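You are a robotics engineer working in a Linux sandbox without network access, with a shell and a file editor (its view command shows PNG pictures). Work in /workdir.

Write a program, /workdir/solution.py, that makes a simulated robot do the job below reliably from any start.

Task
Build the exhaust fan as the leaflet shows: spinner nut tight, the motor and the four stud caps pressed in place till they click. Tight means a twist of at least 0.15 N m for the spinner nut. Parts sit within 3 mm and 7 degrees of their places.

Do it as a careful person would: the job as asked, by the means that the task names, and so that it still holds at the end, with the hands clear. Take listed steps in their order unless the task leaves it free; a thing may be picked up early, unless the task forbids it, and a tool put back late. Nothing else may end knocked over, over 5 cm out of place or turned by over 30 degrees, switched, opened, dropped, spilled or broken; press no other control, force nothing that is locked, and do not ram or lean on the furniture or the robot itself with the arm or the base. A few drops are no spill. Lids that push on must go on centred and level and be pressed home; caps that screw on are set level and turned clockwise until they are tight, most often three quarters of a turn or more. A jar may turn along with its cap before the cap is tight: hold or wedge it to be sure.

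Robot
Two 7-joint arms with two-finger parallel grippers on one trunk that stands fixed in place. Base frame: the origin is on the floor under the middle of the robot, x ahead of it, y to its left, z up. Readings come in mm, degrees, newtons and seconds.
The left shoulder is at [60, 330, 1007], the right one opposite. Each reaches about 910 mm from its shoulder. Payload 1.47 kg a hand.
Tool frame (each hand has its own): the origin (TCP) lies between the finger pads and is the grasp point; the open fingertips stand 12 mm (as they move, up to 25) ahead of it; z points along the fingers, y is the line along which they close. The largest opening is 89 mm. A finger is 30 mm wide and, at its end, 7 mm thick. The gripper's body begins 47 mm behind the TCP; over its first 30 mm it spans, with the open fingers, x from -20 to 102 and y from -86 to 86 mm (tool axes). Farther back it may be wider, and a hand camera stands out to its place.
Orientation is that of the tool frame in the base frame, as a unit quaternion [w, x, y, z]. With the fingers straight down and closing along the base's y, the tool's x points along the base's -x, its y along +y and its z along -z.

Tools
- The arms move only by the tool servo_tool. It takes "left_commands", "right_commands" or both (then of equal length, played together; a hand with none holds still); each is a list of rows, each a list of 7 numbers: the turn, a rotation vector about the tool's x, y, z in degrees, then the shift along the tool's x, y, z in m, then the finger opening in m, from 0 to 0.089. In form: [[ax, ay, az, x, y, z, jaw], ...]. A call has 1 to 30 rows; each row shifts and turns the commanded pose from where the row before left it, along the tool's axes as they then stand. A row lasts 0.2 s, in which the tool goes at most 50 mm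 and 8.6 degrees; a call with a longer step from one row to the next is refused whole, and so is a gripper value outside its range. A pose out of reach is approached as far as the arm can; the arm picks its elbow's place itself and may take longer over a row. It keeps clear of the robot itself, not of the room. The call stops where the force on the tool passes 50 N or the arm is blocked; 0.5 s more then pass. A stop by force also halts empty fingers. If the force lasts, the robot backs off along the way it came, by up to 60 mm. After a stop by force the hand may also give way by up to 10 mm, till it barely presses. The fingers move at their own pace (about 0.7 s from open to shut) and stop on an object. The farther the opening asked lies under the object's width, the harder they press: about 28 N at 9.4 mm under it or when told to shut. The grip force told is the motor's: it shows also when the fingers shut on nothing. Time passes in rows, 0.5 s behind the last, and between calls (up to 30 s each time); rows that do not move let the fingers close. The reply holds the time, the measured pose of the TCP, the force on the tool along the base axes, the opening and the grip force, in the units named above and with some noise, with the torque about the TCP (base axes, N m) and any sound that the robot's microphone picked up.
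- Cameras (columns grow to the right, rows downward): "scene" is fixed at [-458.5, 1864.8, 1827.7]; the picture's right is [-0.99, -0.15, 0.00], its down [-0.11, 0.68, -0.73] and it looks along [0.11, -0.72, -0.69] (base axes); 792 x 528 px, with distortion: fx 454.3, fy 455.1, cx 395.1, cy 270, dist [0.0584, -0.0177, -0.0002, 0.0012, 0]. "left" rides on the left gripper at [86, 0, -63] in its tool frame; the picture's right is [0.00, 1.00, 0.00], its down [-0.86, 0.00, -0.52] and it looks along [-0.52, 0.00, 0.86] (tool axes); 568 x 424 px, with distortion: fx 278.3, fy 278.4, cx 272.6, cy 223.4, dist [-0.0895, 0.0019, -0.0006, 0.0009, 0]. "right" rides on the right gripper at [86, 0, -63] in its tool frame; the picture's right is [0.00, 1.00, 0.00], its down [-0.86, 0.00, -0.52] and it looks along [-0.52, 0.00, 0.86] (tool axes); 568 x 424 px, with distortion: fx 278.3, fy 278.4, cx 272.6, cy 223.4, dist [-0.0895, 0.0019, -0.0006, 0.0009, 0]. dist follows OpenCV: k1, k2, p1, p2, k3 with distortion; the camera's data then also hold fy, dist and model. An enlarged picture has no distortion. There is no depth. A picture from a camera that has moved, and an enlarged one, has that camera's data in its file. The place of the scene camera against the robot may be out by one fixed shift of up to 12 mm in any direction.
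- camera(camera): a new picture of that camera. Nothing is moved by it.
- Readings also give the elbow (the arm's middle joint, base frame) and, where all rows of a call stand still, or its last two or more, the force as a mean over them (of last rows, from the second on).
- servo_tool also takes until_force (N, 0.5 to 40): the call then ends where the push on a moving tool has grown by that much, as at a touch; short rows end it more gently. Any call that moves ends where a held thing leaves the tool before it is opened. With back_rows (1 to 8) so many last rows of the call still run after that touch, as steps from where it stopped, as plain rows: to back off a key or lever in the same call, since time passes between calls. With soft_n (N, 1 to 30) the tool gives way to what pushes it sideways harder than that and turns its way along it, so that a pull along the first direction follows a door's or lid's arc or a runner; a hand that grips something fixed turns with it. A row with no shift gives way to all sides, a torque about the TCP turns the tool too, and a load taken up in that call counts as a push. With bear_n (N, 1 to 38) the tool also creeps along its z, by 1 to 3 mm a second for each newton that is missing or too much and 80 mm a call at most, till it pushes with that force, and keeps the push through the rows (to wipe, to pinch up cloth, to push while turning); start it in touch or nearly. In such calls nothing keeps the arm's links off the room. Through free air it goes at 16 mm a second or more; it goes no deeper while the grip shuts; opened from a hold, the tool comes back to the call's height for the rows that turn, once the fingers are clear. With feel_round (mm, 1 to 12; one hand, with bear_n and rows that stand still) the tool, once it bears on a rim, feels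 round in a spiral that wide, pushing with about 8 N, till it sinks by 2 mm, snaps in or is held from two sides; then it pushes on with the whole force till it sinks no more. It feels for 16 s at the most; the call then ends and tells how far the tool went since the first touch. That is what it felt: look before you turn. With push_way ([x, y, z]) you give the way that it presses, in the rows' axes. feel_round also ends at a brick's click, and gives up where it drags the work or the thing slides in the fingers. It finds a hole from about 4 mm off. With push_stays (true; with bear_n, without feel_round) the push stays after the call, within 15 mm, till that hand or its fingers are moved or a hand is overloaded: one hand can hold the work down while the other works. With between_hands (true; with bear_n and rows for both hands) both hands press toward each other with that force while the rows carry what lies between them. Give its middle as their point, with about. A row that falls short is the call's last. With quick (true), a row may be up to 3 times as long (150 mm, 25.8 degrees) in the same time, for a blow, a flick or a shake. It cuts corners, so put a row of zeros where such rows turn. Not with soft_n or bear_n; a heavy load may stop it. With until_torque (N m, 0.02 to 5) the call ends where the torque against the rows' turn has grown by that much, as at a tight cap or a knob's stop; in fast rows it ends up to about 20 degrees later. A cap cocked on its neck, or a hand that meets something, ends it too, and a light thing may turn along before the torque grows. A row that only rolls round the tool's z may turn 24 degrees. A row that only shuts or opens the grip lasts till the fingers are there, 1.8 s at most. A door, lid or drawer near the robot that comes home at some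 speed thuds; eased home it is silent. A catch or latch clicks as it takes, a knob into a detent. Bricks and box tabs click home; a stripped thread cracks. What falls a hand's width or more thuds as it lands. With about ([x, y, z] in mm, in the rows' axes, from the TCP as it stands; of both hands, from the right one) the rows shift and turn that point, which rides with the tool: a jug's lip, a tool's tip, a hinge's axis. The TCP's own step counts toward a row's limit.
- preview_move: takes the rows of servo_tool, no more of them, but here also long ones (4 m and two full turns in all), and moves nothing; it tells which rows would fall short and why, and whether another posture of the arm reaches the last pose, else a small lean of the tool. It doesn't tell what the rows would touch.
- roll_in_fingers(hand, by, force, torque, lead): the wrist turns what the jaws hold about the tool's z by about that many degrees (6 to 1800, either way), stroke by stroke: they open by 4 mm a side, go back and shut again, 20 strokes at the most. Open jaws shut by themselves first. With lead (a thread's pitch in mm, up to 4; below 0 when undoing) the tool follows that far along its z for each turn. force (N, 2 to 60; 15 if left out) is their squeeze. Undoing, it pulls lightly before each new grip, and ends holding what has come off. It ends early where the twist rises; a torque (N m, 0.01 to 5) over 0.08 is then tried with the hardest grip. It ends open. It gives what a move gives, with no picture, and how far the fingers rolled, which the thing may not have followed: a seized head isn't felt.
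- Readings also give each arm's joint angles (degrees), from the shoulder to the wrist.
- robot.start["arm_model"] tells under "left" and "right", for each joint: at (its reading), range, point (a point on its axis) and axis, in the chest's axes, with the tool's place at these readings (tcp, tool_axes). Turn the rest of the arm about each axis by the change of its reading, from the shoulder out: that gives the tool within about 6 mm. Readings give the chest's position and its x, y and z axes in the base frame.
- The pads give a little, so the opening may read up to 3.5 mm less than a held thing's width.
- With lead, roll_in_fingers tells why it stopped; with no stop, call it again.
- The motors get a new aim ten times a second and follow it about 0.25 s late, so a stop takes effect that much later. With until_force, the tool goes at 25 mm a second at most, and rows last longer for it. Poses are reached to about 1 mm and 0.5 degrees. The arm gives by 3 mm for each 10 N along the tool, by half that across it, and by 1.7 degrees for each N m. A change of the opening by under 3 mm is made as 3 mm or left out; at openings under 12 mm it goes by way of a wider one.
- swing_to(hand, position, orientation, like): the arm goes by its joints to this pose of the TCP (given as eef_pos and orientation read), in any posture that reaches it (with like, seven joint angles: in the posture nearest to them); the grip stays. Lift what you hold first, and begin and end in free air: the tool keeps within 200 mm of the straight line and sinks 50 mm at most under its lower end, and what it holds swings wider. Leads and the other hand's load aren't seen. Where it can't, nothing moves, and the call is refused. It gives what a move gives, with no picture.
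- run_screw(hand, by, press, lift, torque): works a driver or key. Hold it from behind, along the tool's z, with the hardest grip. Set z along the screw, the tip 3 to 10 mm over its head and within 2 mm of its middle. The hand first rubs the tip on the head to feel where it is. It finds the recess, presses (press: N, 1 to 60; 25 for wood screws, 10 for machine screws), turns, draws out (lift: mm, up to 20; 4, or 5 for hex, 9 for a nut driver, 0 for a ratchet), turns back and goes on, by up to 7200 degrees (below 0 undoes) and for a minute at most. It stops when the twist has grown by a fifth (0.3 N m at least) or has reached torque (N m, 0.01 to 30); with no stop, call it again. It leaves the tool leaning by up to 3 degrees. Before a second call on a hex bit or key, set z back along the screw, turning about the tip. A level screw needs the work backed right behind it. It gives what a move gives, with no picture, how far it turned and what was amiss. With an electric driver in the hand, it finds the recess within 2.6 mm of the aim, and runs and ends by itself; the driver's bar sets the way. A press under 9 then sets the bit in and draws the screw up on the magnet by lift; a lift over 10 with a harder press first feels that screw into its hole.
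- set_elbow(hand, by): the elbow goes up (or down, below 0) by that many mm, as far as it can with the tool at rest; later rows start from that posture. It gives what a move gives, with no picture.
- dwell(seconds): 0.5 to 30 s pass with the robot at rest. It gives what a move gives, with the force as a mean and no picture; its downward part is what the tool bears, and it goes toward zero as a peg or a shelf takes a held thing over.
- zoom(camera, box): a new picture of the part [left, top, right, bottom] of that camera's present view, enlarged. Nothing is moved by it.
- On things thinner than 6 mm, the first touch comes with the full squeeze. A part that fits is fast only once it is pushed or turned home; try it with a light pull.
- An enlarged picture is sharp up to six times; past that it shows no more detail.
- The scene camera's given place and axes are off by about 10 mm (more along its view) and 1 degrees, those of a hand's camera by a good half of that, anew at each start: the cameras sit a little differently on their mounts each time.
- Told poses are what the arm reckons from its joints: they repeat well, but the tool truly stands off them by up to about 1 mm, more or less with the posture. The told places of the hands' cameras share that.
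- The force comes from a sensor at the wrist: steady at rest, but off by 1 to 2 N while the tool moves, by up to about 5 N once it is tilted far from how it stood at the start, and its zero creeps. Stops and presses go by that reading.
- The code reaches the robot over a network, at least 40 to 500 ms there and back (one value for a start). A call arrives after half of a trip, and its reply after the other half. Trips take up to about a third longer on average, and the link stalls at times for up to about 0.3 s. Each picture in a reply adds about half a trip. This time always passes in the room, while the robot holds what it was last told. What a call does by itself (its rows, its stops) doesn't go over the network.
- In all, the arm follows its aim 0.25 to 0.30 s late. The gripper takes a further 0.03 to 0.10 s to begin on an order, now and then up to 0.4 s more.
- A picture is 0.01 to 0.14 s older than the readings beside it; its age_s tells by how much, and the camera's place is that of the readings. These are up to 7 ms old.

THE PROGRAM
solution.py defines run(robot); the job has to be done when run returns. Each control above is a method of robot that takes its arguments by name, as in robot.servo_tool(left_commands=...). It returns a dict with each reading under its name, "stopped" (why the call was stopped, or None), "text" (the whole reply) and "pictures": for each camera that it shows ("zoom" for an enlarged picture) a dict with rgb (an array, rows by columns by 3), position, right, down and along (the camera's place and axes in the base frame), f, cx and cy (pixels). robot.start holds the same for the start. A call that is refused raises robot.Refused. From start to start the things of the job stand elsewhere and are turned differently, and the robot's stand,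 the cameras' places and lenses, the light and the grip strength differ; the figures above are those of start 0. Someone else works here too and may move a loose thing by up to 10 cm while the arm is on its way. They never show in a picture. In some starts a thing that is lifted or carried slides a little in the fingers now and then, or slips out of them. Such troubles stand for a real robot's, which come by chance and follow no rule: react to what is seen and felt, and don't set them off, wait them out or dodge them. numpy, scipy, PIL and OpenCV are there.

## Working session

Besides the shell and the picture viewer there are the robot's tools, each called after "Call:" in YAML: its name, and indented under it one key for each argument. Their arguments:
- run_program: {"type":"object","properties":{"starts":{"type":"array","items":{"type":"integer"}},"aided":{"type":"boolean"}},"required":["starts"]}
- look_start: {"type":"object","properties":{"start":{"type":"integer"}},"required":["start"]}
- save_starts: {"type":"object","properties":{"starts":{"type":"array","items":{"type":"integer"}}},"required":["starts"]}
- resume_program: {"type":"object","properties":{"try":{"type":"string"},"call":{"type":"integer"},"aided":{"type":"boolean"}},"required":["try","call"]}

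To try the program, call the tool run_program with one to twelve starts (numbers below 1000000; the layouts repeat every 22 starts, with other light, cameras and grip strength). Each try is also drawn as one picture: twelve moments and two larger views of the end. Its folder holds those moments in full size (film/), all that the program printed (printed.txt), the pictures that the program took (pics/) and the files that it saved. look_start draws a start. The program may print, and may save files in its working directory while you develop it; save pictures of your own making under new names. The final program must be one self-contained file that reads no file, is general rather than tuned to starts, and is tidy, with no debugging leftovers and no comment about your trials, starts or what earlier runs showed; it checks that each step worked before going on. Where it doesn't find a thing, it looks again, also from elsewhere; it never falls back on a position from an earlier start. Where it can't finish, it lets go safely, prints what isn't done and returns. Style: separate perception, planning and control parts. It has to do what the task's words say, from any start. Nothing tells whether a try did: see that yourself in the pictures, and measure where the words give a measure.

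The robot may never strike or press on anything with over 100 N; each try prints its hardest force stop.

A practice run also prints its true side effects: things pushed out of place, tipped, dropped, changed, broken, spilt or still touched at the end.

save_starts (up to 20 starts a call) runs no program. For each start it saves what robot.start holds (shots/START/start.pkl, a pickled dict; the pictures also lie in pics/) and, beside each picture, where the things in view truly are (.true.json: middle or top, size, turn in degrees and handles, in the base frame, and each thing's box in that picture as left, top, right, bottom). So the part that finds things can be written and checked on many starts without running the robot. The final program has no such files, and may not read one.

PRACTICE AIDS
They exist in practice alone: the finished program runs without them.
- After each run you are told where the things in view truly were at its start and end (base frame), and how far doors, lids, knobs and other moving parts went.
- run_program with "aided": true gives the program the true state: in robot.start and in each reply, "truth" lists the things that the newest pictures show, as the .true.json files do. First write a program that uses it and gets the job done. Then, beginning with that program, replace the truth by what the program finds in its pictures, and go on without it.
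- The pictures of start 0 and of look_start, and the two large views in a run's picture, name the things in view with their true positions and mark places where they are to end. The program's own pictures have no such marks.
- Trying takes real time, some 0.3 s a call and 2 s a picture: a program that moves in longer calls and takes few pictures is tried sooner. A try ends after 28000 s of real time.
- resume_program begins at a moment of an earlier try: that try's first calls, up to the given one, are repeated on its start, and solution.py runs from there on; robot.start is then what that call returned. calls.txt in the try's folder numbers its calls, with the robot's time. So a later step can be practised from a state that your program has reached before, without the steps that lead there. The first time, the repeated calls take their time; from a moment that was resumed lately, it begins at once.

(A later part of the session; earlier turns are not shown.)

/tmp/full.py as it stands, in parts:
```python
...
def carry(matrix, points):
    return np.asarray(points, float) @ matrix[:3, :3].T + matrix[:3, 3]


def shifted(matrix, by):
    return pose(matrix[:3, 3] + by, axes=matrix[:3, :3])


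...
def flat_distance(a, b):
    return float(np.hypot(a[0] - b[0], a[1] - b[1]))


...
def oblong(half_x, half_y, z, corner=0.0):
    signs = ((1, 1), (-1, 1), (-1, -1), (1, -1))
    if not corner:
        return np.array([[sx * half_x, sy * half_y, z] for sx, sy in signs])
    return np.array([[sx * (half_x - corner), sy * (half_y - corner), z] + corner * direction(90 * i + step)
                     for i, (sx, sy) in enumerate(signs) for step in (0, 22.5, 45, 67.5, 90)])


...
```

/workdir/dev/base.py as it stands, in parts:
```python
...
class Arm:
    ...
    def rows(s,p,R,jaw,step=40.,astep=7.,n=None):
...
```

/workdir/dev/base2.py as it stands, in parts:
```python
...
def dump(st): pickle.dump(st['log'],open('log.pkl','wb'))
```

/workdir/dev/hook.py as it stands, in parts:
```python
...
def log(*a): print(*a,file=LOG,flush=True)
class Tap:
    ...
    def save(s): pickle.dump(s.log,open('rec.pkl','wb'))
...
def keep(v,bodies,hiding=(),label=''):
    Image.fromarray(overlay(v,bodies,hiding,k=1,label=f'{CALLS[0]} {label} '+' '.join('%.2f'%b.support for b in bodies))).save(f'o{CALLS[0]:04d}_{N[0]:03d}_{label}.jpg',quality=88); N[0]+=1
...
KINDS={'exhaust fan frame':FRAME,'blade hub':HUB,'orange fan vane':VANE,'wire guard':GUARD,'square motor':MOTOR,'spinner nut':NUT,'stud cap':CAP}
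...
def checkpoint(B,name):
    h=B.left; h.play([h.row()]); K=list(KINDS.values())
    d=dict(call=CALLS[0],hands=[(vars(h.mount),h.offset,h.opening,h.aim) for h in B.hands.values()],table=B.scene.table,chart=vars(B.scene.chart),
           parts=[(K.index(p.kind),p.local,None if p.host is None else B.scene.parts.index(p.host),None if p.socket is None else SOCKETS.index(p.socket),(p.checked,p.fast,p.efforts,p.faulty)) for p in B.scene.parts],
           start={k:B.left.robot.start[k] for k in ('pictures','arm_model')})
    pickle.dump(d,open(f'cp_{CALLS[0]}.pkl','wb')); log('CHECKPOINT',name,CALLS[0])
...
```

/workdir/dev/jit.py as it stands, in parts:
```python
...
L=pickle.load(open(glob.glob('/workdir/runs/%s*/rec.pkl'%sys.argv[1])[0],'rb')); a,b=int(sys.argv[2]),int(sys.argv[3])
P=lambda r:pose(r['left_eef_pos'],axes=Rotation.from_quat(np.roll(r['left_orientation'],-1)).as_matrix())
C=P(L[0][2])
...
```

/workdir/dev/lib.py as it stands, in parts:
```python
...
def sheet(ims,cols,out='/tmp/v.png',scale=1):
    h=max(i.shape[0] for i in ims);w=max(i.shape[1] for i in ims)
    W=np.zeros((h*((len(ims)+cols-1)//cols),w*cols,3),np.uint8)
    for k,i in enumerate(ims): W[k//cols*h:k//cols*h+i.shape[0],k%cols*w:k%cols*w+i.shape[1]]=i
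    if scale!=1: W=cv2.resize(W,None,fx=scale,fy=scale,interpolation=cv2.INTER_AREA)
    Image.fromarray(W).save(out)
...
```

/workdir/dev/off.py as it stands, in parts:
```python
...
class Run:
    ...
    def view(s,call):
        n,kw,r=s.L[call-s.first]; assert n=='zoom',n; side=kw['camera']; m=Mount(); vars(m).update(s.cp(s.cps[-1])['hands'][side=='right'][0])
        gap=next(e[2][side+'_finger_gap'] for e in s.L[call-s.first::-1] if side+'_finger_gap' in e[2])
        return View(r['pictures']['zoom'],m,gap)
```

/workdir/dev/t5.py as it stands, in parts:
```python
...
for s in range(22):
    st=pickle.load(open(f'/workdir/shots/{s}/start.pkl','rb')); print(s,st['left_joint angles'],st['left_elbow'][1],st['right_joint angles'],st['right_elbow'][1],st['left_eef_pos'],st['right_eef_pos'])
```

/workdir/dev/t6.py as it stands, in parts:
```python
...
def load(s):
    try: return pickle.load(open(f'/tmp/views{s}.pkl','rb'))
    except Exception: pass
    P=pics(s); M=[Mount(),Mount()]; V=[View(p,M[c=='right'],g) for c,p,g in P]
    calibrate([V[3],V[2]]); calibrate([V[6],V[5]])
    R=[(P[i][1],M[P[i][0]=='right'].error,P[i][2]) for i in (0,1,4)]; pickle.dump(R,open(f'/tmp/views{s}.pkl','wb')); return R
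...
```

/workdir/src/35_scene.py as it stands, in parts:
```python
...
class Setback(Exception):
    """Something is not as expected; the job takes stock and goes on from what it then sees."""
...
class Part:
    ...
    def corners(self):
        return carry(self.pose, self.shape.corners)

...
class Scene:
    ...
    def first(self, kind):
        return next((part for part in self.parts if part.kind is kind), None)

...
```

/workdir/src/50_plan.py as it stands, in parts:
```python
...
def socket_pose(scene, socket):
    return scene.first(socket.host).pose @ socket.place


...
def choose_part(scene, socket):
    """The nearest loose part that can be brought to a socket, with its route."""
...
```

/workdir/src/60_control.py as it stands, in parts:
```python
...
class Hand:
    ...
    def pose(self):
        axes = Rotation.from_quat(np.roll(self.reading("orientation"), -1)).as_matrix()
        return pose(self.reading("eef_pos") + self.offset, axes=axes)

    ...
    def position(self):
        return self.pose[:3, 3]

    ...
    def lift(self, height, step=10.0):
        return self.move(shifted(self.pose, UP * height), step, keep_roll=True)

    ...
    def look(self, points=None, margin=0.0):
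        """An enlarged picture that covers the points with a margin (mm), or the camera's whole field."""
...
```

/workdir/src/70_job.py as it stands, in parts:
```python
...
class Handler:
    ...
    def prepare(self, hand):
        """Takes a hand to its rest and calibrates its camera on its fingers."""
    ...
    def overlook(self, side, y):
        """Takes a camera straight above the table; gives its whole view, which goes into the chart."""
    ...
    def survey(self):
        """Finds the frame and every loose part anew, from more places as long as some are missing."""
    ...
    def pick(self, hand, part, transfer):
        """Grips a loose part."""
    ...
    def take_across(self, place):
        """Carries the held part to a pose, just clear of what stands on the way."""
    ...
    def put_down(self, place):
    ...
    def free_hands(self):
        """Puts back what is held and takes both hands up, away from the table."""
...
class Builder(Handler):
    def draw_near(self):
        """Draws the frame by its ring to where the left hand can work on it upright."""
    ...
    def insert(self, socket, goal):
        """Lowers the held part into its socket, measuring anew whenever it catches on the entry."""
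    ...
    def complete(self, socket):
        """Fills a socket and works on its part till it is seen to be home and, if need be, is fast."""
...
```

```bash
cd /workdir && cat > dev/drops.py <<'EOF'
"""dev: lets parts go in mid-carry, to practise what follows a slip"""
import hook,lib
from hook import *
class Dropper:
    def __init__(s,B):
        s.B=B; s.left=None; s.dropped=None
        for h in B.hands.values(): s.wrap(h)
    def wrap(s,h):
        real=h.play
        def play(rows,**o):
            L=s.B.load
            if s.left is None or o or L is None or L.hand is not h or h.opening>0: return real(rows,**o)
            for i,r in enumerate(rows):
                s.left-=1000*np.linalg.norm(r[3:6])
                if s.left<=0:
                    s.left=None; rows=[list(r) for r in rows[:i+2]]; rows+=[[0.]*7]*(i+2-len(rows)); rows=[list(r) for r in rows]
                    for r in rows[i:]: r[6]=(h.gap+5)/1000
                    real(rows+[rows[-1][:0]+[0.]*6+[rows[-1][6]]]); real([[0.]*7]); h.reply['stopped']='the held thing left the tool'; h.aim=None
                    s.dropped=L.part; log('DROP',L.part.kind.name,h.side,h.position.round(0)); return False
            return real(rows,**o)
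        h.play=play
NAME={v:k for k,v in KINDS.items()}
def things(B,side): return B.left.robot._r.zoom(camera=side,box=[0,0,568,424]).get('truth',[])
def collect(robot):
    tap=Tap(robot); B=Builder(tap); rng=np.random.default_rng(int(abs(robot.start['left_eef_pos'][0]*977+robot.start['right_eef_pos'][1]*131)))
    try:
        for h in B.hands.values(): B.prepare(h)
        B.survey(); D=Dropper(B); S=B.scene; real=int(rng.choice([0,0,1,3,4,5,6])); out=[]
        for n,socket in enumerate(SOCKETS):
            try:
                if n<real or (socket.kind is GUARD and rng.random()<.7 and real>1): B.complete(socket); continue
                B.draw_near(); before=[t for t in things(B,'left')]
                part,side,tr=choose_part(S,socket); goal=socket_pose(S,socket)
                if side=='right' and rng.random()<.55:
                    B.pick(B.right,part,tr); B.put_down(tr.goal); part,side,tr=choose_part(S,socket)
                B.pick(B.hands[side],part,tr)
                end=shifted(tr.goal,UP*(20 if side=='right' else socket.entry+10))
                D.left=rng.uniform(.15,1)*(flat_distance(part.position,end[:3,3])+100)
                try: B.take_across(end); D.left=0.; B.load.hand.lift(1); raise Setback('x')
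                except Setback: pass
                at=B.load.hand.position; B.free_hands(); S.parts.remove(part)
                if socket.kind in (MOTOR,HUB): part.host,part.socket,part.local=S.first(socket.host),socket,socket.place; S.parts.append(part)
                sd='left' if at[1]>-60 else 'right'; y=float(np.clip(at[1]+rng.uniform(-80,80),-400,500)); B.overlook(sd,y); h=B.hands[sd]
                h.look(carry(pose([680,y,S.table]),oblong(180,220,0))); wide=CALLS[0]
                T=[t for t in tap.log[-1][2].get('truth',[]) if t['name']==NAME[socket.kind]]
                known=[p.corners.mean(0) for p in S.parts if p.kind is socket.kind and not(p is part)]+[np.array(o['truth']['centre']) for o in out if o['kind']==socket.kind.name]
                T=[t for t in T if all(np.linalg.norm(k-t['centre'])>14 for k in known)]
                if not T: log('LOST',socket.name); continue
                t=min(T,key=lambda t:flat_distance(t['centre'],at)); v=h.look([t['centre']],125 if socket.kind is GUARD else 55); keep(v,[],label='drop')
                checkpoint(B,'dropped'); out.append(dict(kind=socket.kind.name,truth=t,wide=wide,close=CALLS[0]-1,cp=CALLS[0],at=at))
                log('LANDED',socket.kind.name,t['centre'],'tilt',t['tilt'],t['foot_top_z'],'from',at.round(0))
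            except Setback as e: log('SKIP',socket.name,e); B.free_hands()
    finally: tap.save(); pickle.dump(out,open('drops.pkl','wb'))
EOF
cat > solution.py <<'EOF'
import sys; sys.path.insert(0,'/workdir/dev')
from drops import collect as run
EOF
sed -i 's/def things(B,side).*/def things(B,side): return []/' dev/drops.py; cd /tmp/rp && python -c "
import sys; sys.path.insert(0,'/workdir/dev'); import drops"
```

```text
(no output)
```

Call:
run_program:
  starts: [1,3,4,8,20,21]
  aided: true

```text
start 1: the program ran to its end; ended at 553 s after 409 calls; force stops 0; side effects: none; picture: runs/028_start1/film.png
truly, at the start (base frame, mm): exhaust fan frame middle [717.0, 116.0, 762.0], turned -101.0 degrees; blade hub middle [799.0, -199.0, 755.0], turned -91.0 degrees; orange fan vane middle [608.0, -101.0, 753.0], turned -91.0 degrees; orange fan vane middle [607.0, -201.0, 753.0], turned -91.0 degrees; orange fan vane middle [670.0, -102.0, 753.0], turned -91.0 degrees; orange fan vane middle [669.0, -202.0, 753.0], turned -91.0 degrees; orange fan vane middle [732.0, -102.0, 753.0], turned -91.0 degrees; wire guard middle [722.0, 375.0, 776.0], turned -90.0 degrees; square motor middle [800.0, -93.0, 772.0], turned -91.0 degrees; spinner nut middle [731.0, -199.0, 753.0], turned -91.0 degrees; stud cap middle [590.0, 450.0, 751.0], turned -90.0 degrees; stud cap middle [590.0, 400.0, 751.0], turned -90.0 degrees; stud cap middle [590.0, 350.0, 751.0], turned -90.0 degrees; stud cap middle [590.0, 300.0, 751.0], turned -90.0 degrees
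truly, at the end (base frame, mm): exhaust fan frame middle [717.0, 116.0, 762.0], turned -101.0 degrees; blade hub middle [717.0, 116.0, 780.0], turned -95.0 degrees; orange fan vane middle [714.0, 72.0, 780.0], turned -92.0 degrees; orange fan vane middle [679.0, 103.0, 759.0], turned 68.0 degrees; orange fan vane middle [684.0, 72.0, 768.0], turned 61.0 degrees; orange fan vane middle [554.0, -11.0, 748.0], turned -148.0 degrees; orange fan vane middle [598.0, 14.0, 747.0], turned 174.0 degrees; wire guard middle [717.0, 116.0, 798.0], turned -101.0 degrees; square motor middle [717.0, 116.0, 772.0], turned -101.0 degrees; spinner nut middle [520.0, -16.0, 753.0], turned -76.0 degrees; stud cap middle [600.0, 343.0, 751.0], turned -102.0 degrees; stud cap middle [606.0, 387.0, 752.0], turned -33.0 degrees; stud cap middle [709.0, 267.0, 752.0], turned -90.0 degrees; stud cap middle [761.0, 266.0, 752.0], turned -5.0 degrees; guard tray middle [690.0, 375.0, 746.0], turned -90.0 degrees; vane tray middle [707.0, -151.0, 747.0], turned -91.0 degrees

start 3: the program ran to its end; ended at 741 s after 530 calls; force stops 0; side effects: none; picture: runs/028_start3/film.png
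truly, at the start (base frame, mm): exhaust fan frame middle [704.0, 83.0, 762.0], turned -88.0 degrees; blade hub middle [796.0, -255.0, 755.0], turned -93.0 degrees; orange fan vane middle [609.0, -148.0, 753.0], turned -93.0 degrees; orange fan vane middle [604.0, -248.0, 753.0], turned -93.0 degrees; orange fan vane middle [671.0, -151.0, 753.0], turned -93.0 degrees; orange fan vane middle [666.0, -251.0, 753.0], turned -93.0 degrees; orange fan vane middle [733.0, -155.0, 753.0], turned -93.0 degrees; wire guard middle [722.0, 325.0, 776.0], turned -90.0 degrees; square motor middle [801.0, -149.0, 772.0], turned -93.0 degrees; spinner nut middle [728.0, -251.0, 753.0], turned -93.0 degrees; stud cap middle [590.0, 400.0, 751.0], turned -90.0 degrees; stud cap middle [590.0, 350.0, 751.0], turned -90.0 degrees; stud cap middle [590.0, 300.0, 751.0], turned -90.0 degrees; stud cap middle [590.0, 250.0, 751.0], turned -90.0 degrees
truly, at the end (base frame, mm): exhaust fan frame middle [704.0, 83.0, 762.0], turned -88.0 degrees; blade hub middle [704.0, 83.0, 780.0], turned -89.0 degrees; orange fan vane middle [705.0, 39.0, 781.0], turned -89.0 degrees; orange fan vane middle [678.0, 118.0, 781.0], turned 127.0 degrees; orange fan vane middle [729.0, 118.0, 781.0], turned 55.0 degrees; orange fan vane middle [666.0, -251.0, 753.0], turned -93.0 degrees; orange fan vane middle [662.0, -108.0, 751.0], turned -158.0 degrees; wire guard middle [703.0, 83.0, 798.0], turned -88.0 degrees; square motor middle [704.0, 83.0, 772.0], turned -89.0 degrees; spinner nut middle [571.0, 24.0, 749.0], turned -68.0 degrees; stud cap middle [598.0, 359.0, 751.0], turned -97.0 degrees; stud cap middle [751.0, 68.0, 822.0], turned -143.0 degrees; stud cap middle [734.0, 260.0,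 752.0], turned -133.0 degrees; stud cap middle [606.0, 153.0, 773.0], turned -71.0 degrees; vane tray middle [707.0, -202.0, 747.0], turned -93.0 degrees; guard tray middle [690.0, 325.0, 746.0], turned -90.0 degrees

start 4: the program ran to its end; ended at 488 s after 392 calls; force stops 0; side effects: none; picture: runs/028_start4/film.png
truly, at the start (base frame, mm): exhaust fan frame middle [722.0, 183.0, 762.0], turned -90.0 degrees; blade hub middle [793.0, -141.0, 755.0], turned -83.0 degrees; orange fan vane middle [591.0, -67.0, 753.0], turned -83.0 degrees; orange fan vane middle [603.0, -166.0, 753.0], turned -83.0 degrees; orange fan vane middle [653.0, -60.0, 753.0], turned -83.0 degrees; orange fan vane middle [664.0, -159.0, 753.0], turned -83.0 degrees; orange fan vane middle [715.0, -53.0, 753.0], turned -83.0 degrees; wire guard middle [747.0, 428.0, 776.0], turned -88.0 degrees; square motor middle [781.0, -36.0, 772.0], turned -83.0 degrees; spinner nut middle [725.0, -149.0, 753.0], turned -83.0 degrees; stud cap middle [612.0, 497.0, 751.0], turned -88.0 degrees; stud cap middle [614.0, 447.0, 751.0], turned -88.0 degrees; stud cap middle [616.0, 397.0, 751.0], turned -88.0 degrees; stud cap middle [618.0, 347.0, 751.0], turned -88.0 degrees
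truly, at the end (base frame, mm): exhaust fan frame middle [722.0, 183.0, 762.0], turned -90.0 degrees; blade hub middle [722.0, 183.0, 780.0], turned -91.0 degrees; orange fan vane middle [721.0, 139.0, 782.0], turned -91.0 degrees; orange fan vane middle [748.0, 217.0, 780.0], turned 53.0 degrees; orange fan vane middle [763.0, 169.0, 780.0], turned -19.0 degrees; orange fan vane middle [532.0, 52.0, 747.0], turned -172.0 degrees; orange fan vane middle [697.0, 218.0, 782.0], turned 125.0 degrees; wire guard middle [747.0, 458.0, 776.0], turned -88.0 degrees; square motor middle [722.0, 183.0, 772.0], turned -90.0 degrees; spinner nut middle [592.0, -29.0, 760.0], turned -97.0 degrees; stud cap middle [611.0, 495.0, 751.0], turned -97.0 degrees; stud cap middle [615.0, 441.0, 751.0], turned -98.0 degrees; stud cap middle [737.0, 296.0, 748.0], turned 103.0 degrees; stud cap middle [769.0, 225.0, 748.0], turned -141.0 degrees; guard tray middle [715.0, 426.0, 746.0], turned -88.0 degrees; vane tray middle [696.0, -104.0, 747.0], turned -83.0 degrees

start 8: the program ran to its end; ended at 573 s after 457 calls; force stops 0; side effects: none; picture: runs/028_start8/film.png
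truly, at the start (base frame, mm): exhaust fan frame middle [710.0, 152.0, 762.0], turned -87.0 degrees; blade hub middle [808.0, -148.0, 755.0], turned -93.0 degrees; orange fan vane middle [621.0, -41.0, 753.0], turned -93.0 degrees; orange fan vane middle [616.0, -141.0, 753.0], turned -93.0 degrees; orange fan vane middle [683.0, -45.0, 753.0], turned -93.0 degrees; orange fan vane middle [678.0, -145.0, 753.0], turned -93.0 degrees; orange fan vane middle [745.0, -48.0, 753.0], turned -93.0 degrees; wire guard middle [746.0, 437.0, 776.0], turned -85.0 degrees; square motor middle [813.0, -42.0, 772.0], turned -93.0 degrees; spinner nut middle [740.0, -145.0, 753.0], turned -93.0 degrees; stud cap middle [608.0, 499.0, 751.0], turned -85.0 degrees; stud cap middle [613.0, 449.0, 751.0], turned -85.0 degrees; stud cap middle [617.0, 399.0, 751.0], turned -85.0 degrees; stud cap middle [622.0, 349.0, 751.0], turned -85.0 degrees; vane tray middle [718.0, -95.0, 747.0], turned -93.0 degrees
truly, at the end (base frame, mm): exhaust fan frame middle [710.0, 152.0, 762.0], turned -87.0 degrees; blade hub middle [710.0, 152.0, 780.0], turned -90.0 degrees; orange fan vane middle [710.0, 108.0, 782.0], turned -91.0 degrees; orange fan vane middle [751.0, 138.0, 780.0], turned -18.0 degrees; orange fan vane middle [736.0, 186.0, 780.0], turned 52.0 degrees; orange fan vane middle [685.0, 187.0, 782.0], turned 126.0 degrees; orange fan vane middle [573.0, -15.0, 751.0], turned -162.0 degrees; wire guard middle [710.0, 151.0, 798.0], turned -87.0 degrees; square motor middle [710.0, 152.0, 772.0], turned -87.0 degrees; spinner nut middle [564.0, 47.0, 749.0], turned 10.0 degrees; stud cap middle [502.0, 251.0, 747.0], turned -166.0 degrees; stud cap middle [629.0, 242.0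, 773.0], turned -119.0 degrees; stud cap middle [724.0, 200.0, 822.0], turned -113.0 degrees; stud cap middle [776.0, 264.0, 748.0], turned -64.0 degrees; guard tray middle [715.0, 434.0, 746.0], turned -85.0 degrees; vane tray middle [719.0, -96.0, 747.0], turned -93.0 degrees

start 20: the program ran to its end; ended at 440 s after 300 calls; force stops 0; side effects: none; picture: runs/028_start20/film.png
truly, at the start (base frame, mm): exhaust fan frame middle [696.0, 70.0, 762.0], turned -88.0 degrees; blade hub middle [788.0, -255.0, 755.0], turned -94.0 degrees; orange fan vane middle [604.0, -144.0, 753.0], turned -94.0 degrees; orange fan vane middle [597.0, -244.0, 753.0], turned -94.0 degrees; orange fan vane middle [666.0, -149.0, 753.0], turned -94.0 degrees; orange fan vane middle [659.0, -248.0, 753.0], turned -94.0 degrees; orange fan vane middle [728.0, -153.0, 753.0], turned -94.0 degrees; wire guard middle [740.0, 326.0, 776.0], turned -93.0 degrees; square motor middle [796.0, -149.0, 772.0], turned -94.0 degrees; spinner nut middle [721.0, -250.0, 753.0], turned -94.0 degrees; stud cap middle [612.0, 407.0, 751.0], turned -93.0 degrees; stud cap middle [610.0, 357.0, 751.0], turned -93.0 degrees; stud cap middle [607.0, 307.0, 751.0], turned -93.0 degrees; stud cap middle [605.0, 258.0, 751.0], turned -93.0 degrees; vane tray middle [700.0, -200.0, 747.0], turned -94.0 degrees; guard tray middle [709.0, 328.0, 746.0], turned -93.0 degrees
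truly, at the end (base frame, mm): exhaust fan frame middle [696.0, 70.0, 762.0], turned -88.0 degrees; blade hub middle [523.0, -1.0, 751.0], turned -58.0 degrees; orange fan vane middle [622.0, -126.0, 754.0], turned -157.0 degrees; orange fan vane middle [597.0, -244.0, 753.0], turned -94.0 degrees; orange fan vane middle [666.0, -149.0, 752.0], turned -94.0 degrees; orange fan vane middle [659.0, -248.0, 753.0], turned -94.0 degrees; orange fan vane middle [728.0, -153.0, 753.0], turned -94.0 degrees; wire guard middle [728.0, 221.0, 799.0], turned -75.0 degrees; square motor middle [696.0, 70.0, 772.0], turned -88.0 degrees; spinner nut middle [673.0, -184.0, 762.0], turned -84.0 degrees; stud cap middle [622.0, -10.0, 777.0], turned -60.0 degrees; stud cap middle [609.0, 357.0, 751.0], turned -98.0 degrees; stud cap middle [610.0, 307.0, 751.0], turned -84.0 degrees; stud cap middle [608.0, 256.0, 751.0], turned -88.0 degrees; vane tray middle [700.0, -200.0, 747.0], turned -94.0 degrees; guard tray middle [709.0, 328.0, 746.0], turned -93.0 degrees

start 21: the program ran to its end; ended at 524 s after 381 calls; force stops 0; side effects: none; picture: runs/028_start21/film.png
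truly, at the start (base frame, mm): exhaust fan frame middle [706.0, 82.0, 762.0], turned -93.0 degrees; blade hub middle [782.0, -243.0, 755.0], turned -90.0 degrees; orange fan vane middle [590.0, -146.0, 753.0], turned -90.0 degrees; orange fan vane middle [590.0, -246.0, 753.0], turned -90.0 degrees; orange fan vane middle [652.0, -146.0, 753.0], turned -90.0 degrees; orange fan vane middle [652.0, -246.0, 753.0], turned -90.0 degrees; orange fan vane middle [714.0, -146.0, 753.0], turned -90.0 degrees; wire guard middle [734.0, 335.0, 776.0], turned -85.0 degrees; square motor middle [782.0, -137.0, 772.0], turned -90.0 degrees; spinner nut middle [714.0, -243.0, 753.0], turned -90.0 degrees; stud cap middle [596.0, 399.0, 751.0], turned -85.0 degrees; stud cap middle [600.0, 349.0, 751.0], turned -85.0 degrees; stud cap middle [605.0, 299.0, 751.0], turned -85.0 degrees; stud cap middle [609.0, 249.0, 751.0], turned -85.0 degrees; vane tray middle [690.0, -195.0, 747.0], turned -90.0 degrees; guard tray middle [702.0, 333.0, 746.0], turned -85.0 degrees
truly, at the end (base frame, mm): exhaust fan frame middle [706.0, 82.0, 762.0], turned -93.0 degrees; blade hub middle [706.0, 82.0, 780.0], turned -94.0 degrees; orange fan vane middle [703.0, 39.0, 781.0], turned -94.0 degrees; orange fan vane middle [533.0, -40.0, 747.0], turned -88.0 degrees; orange fan vane middle [514.0, 38.0, 747.0], turned -116.0 degrees; orange fan vane middle [652.0, -247.0, 753.0], turned -90.0 degrees; orange fan vane middle [515.0, 1.0, 747.0], turned 176.0 degrees; wire guard middle [705.0, 83.0, 798.0], turned -93.0 degrees; square motor middle [706.0, 82.0, 772.0], turned -93.0 degrees; spinner nut middle [512.0, -53.0, 753.0], turned -60.0 degrees; stud cap middle [748.0, 62.0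, 822.0], turned -103.0 degrees; stud cap middle [735.0, 241.0, 752.0], turned -130.0 degrees; stud cap middle [632.0, 182.0, 773.0], turned -104.0 degrees; stud cap middle [600.0, 234.0, 752.0], turned -163.0 degrees; guard tray middle [702.0, 333.0, 746.0], turned -85.0 degrees; vane tray middle [690.0, -195.0, 747.0], turned -90.0 degrees
```

```bash
cd /workdir && grep -h -E "LANDED|LOST|SKIP" runs/028*/log.txt | sed 's/LANDED //; s/\.0//g; s/spinner //; s/stud //' | sort | cut -c1-90 | paste - - | cut -c1-190; python - <<'EOF'
import sys; sys.path.insert(0,'/workdir/dev')
from off import *
ims=[]
for s in (1,3,4,8,20,21):
    R=Run(f'028_start{s}')
    for d in pickle.load(open(R.dir+'/drops.pkl','rb')):
        if d['truth']['tilt']>25 or d['truth']['centre'][2]>757:
            v=R.view(d['close']); im=v.rgb[32:-32,104:-104].copy(); cv2.putText(im,f"{s}@{d['close']} {d['kind'][-4:]} t{d['truth']['tilt']}",(4,18),0,.6,(255,255,0),2); ims.append(im)
print(len(ims)); sheet(ims,7,scale=.62)
EOF
```

```text
SKIP guard the guard is not seen where it should be	SKIP nut the spinner nut is not seen where it should be
SKIP nut the spinner nut is not seen where it should be	SKIP vane 2 the fingers don't get down beside the vane
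SKIP vane 2 the vane does not go in	SKIP vane 3 the fingers don't get down beside the vane
SKIP vane 4 the fingers don't get down beside the vane	SKIP vane 4 the fingers don't get down beside the vane
SKIP vane 5 the fingers don't get down beside the vane	SKIP vane 5 the fingers don't get down beside the vane
cap [502, 251, 747] tilt 180 [740, 755] from [630. 190. 859.]	cap [598, 359, 751] tilt 0 [744, 759] from [603. 327. 860.]
cap [600, 234, 752] tilt 90 [741, 763] from [612. 179. 859.]	cap [600, 343, 751] tilt 0 [744, 759] from [603. 300. 859.]
cap [606, 153, 773] tilt 0 [766, 781] from [613. 115. 859.]	cap [606, 387, 752] tilt 90 [742, 762] from [612. 333. 860.]
cap [608, 256, 751] tilt 0 [744, 759] from [641. 230. 834.]	cap [609, 357, 751] tilt 0 [744, 759] from [611. 308. 832.]
cap [610, 307, 751] tilt 0 [744, 759] from [774.  -3. 856.]	cap [611, 495, 751] tilt 0 [744, 759] from [617. 446. 838.]
cap [615, 441, 751] tilt 0 [744, 759] from [622. 398. 838.]	cap [622, -10, 777] tilt 0 [769, 784] from [623. -12. 817.]
cap [629, 242, 773] tilt 0 [766, 781] from [630. 225. 860.]	cap [632, 182, 773] tilt 0 [766, 781] from [631. 165. 859.]
cap [709, 267, 752] tilt 88 [744, 760] from [697. 165. 882.]	cap [724, 200, 822] tilt 0 [815, 830] from [746. 166. 883.]
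cap [734, 260, 752] tilt 90 [742, 762] from [744. 189. 864.]	cap [735, 241, 752] tilt 90 [742, 762] from [736. 209. 865.]
cap [737, 296, 748] tilt 90 [738, 758] from [781. 274. 843.]	cap [748, 62, 822] tilt 0 [815, 830] from [765.  24. 882.]
cap [751, 68, 822] tilt 0 [815, 830] from [773.  29. 883.]	cap [761, 266, 752] tilt 90 [741, 763] from [766. 197. 865.]
cap [769, 225, 748] tilt 88 [740, 756] from [748. 166. 851.]	cap [776, 264, 748] tilt 90 [738, 758] from [763. 249. 863.]
guard [705, 195, 798] tilt 16 [744, 852] from [712. 163. 897.]	hub [523, -1, 751] tilt 0 [740, 762] from [565.  14. 850.]
nut [564, 47, 749] tilt 180 [740, 758] from [653. 108. 850.]	nut [571, 24, 749] tilt 0 [740, 758] from [601.  37. 851.]
nut [592, -29, 760] tilt 20 [742, 779] from [555.  -1. 804.]	nut [673, -184, 762] tilt 23 [740, 783] from [ 640. -153.  813.]
vane [513, 36, 747] tilt 21 [725, 769] from [528.  25. 856.]	vane [525, -39, 747] tilt 21 [725, 769] from [520.  33. 814.]
vane [532, 52, 747] tilt 21 [725, 769] from [570.  53. 788.]	vane [550, -13, 748] tilt 22 [725, 771] from [569.  22. 826.]
vane [572, -13, 751] tilt 31 [725, 777] from [567.  -1. 818.]	vane [586, 11, 747] tilt 21 [725, 769] from [584.  22. 856.]
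vane [624, -126, 754] tilt 37 [731, 777] from [ 608. -112.  856.]	vane [662, -108, 751] tilt 21 [729, 773] from [630. -53. 831.]
vane [679, 103, 759] tilt 89 [722, 795] from [673.  93. 855.]	vane [683, 72, 768] tilt 90 [729, 808] from [711. 103. 855.]
25
```

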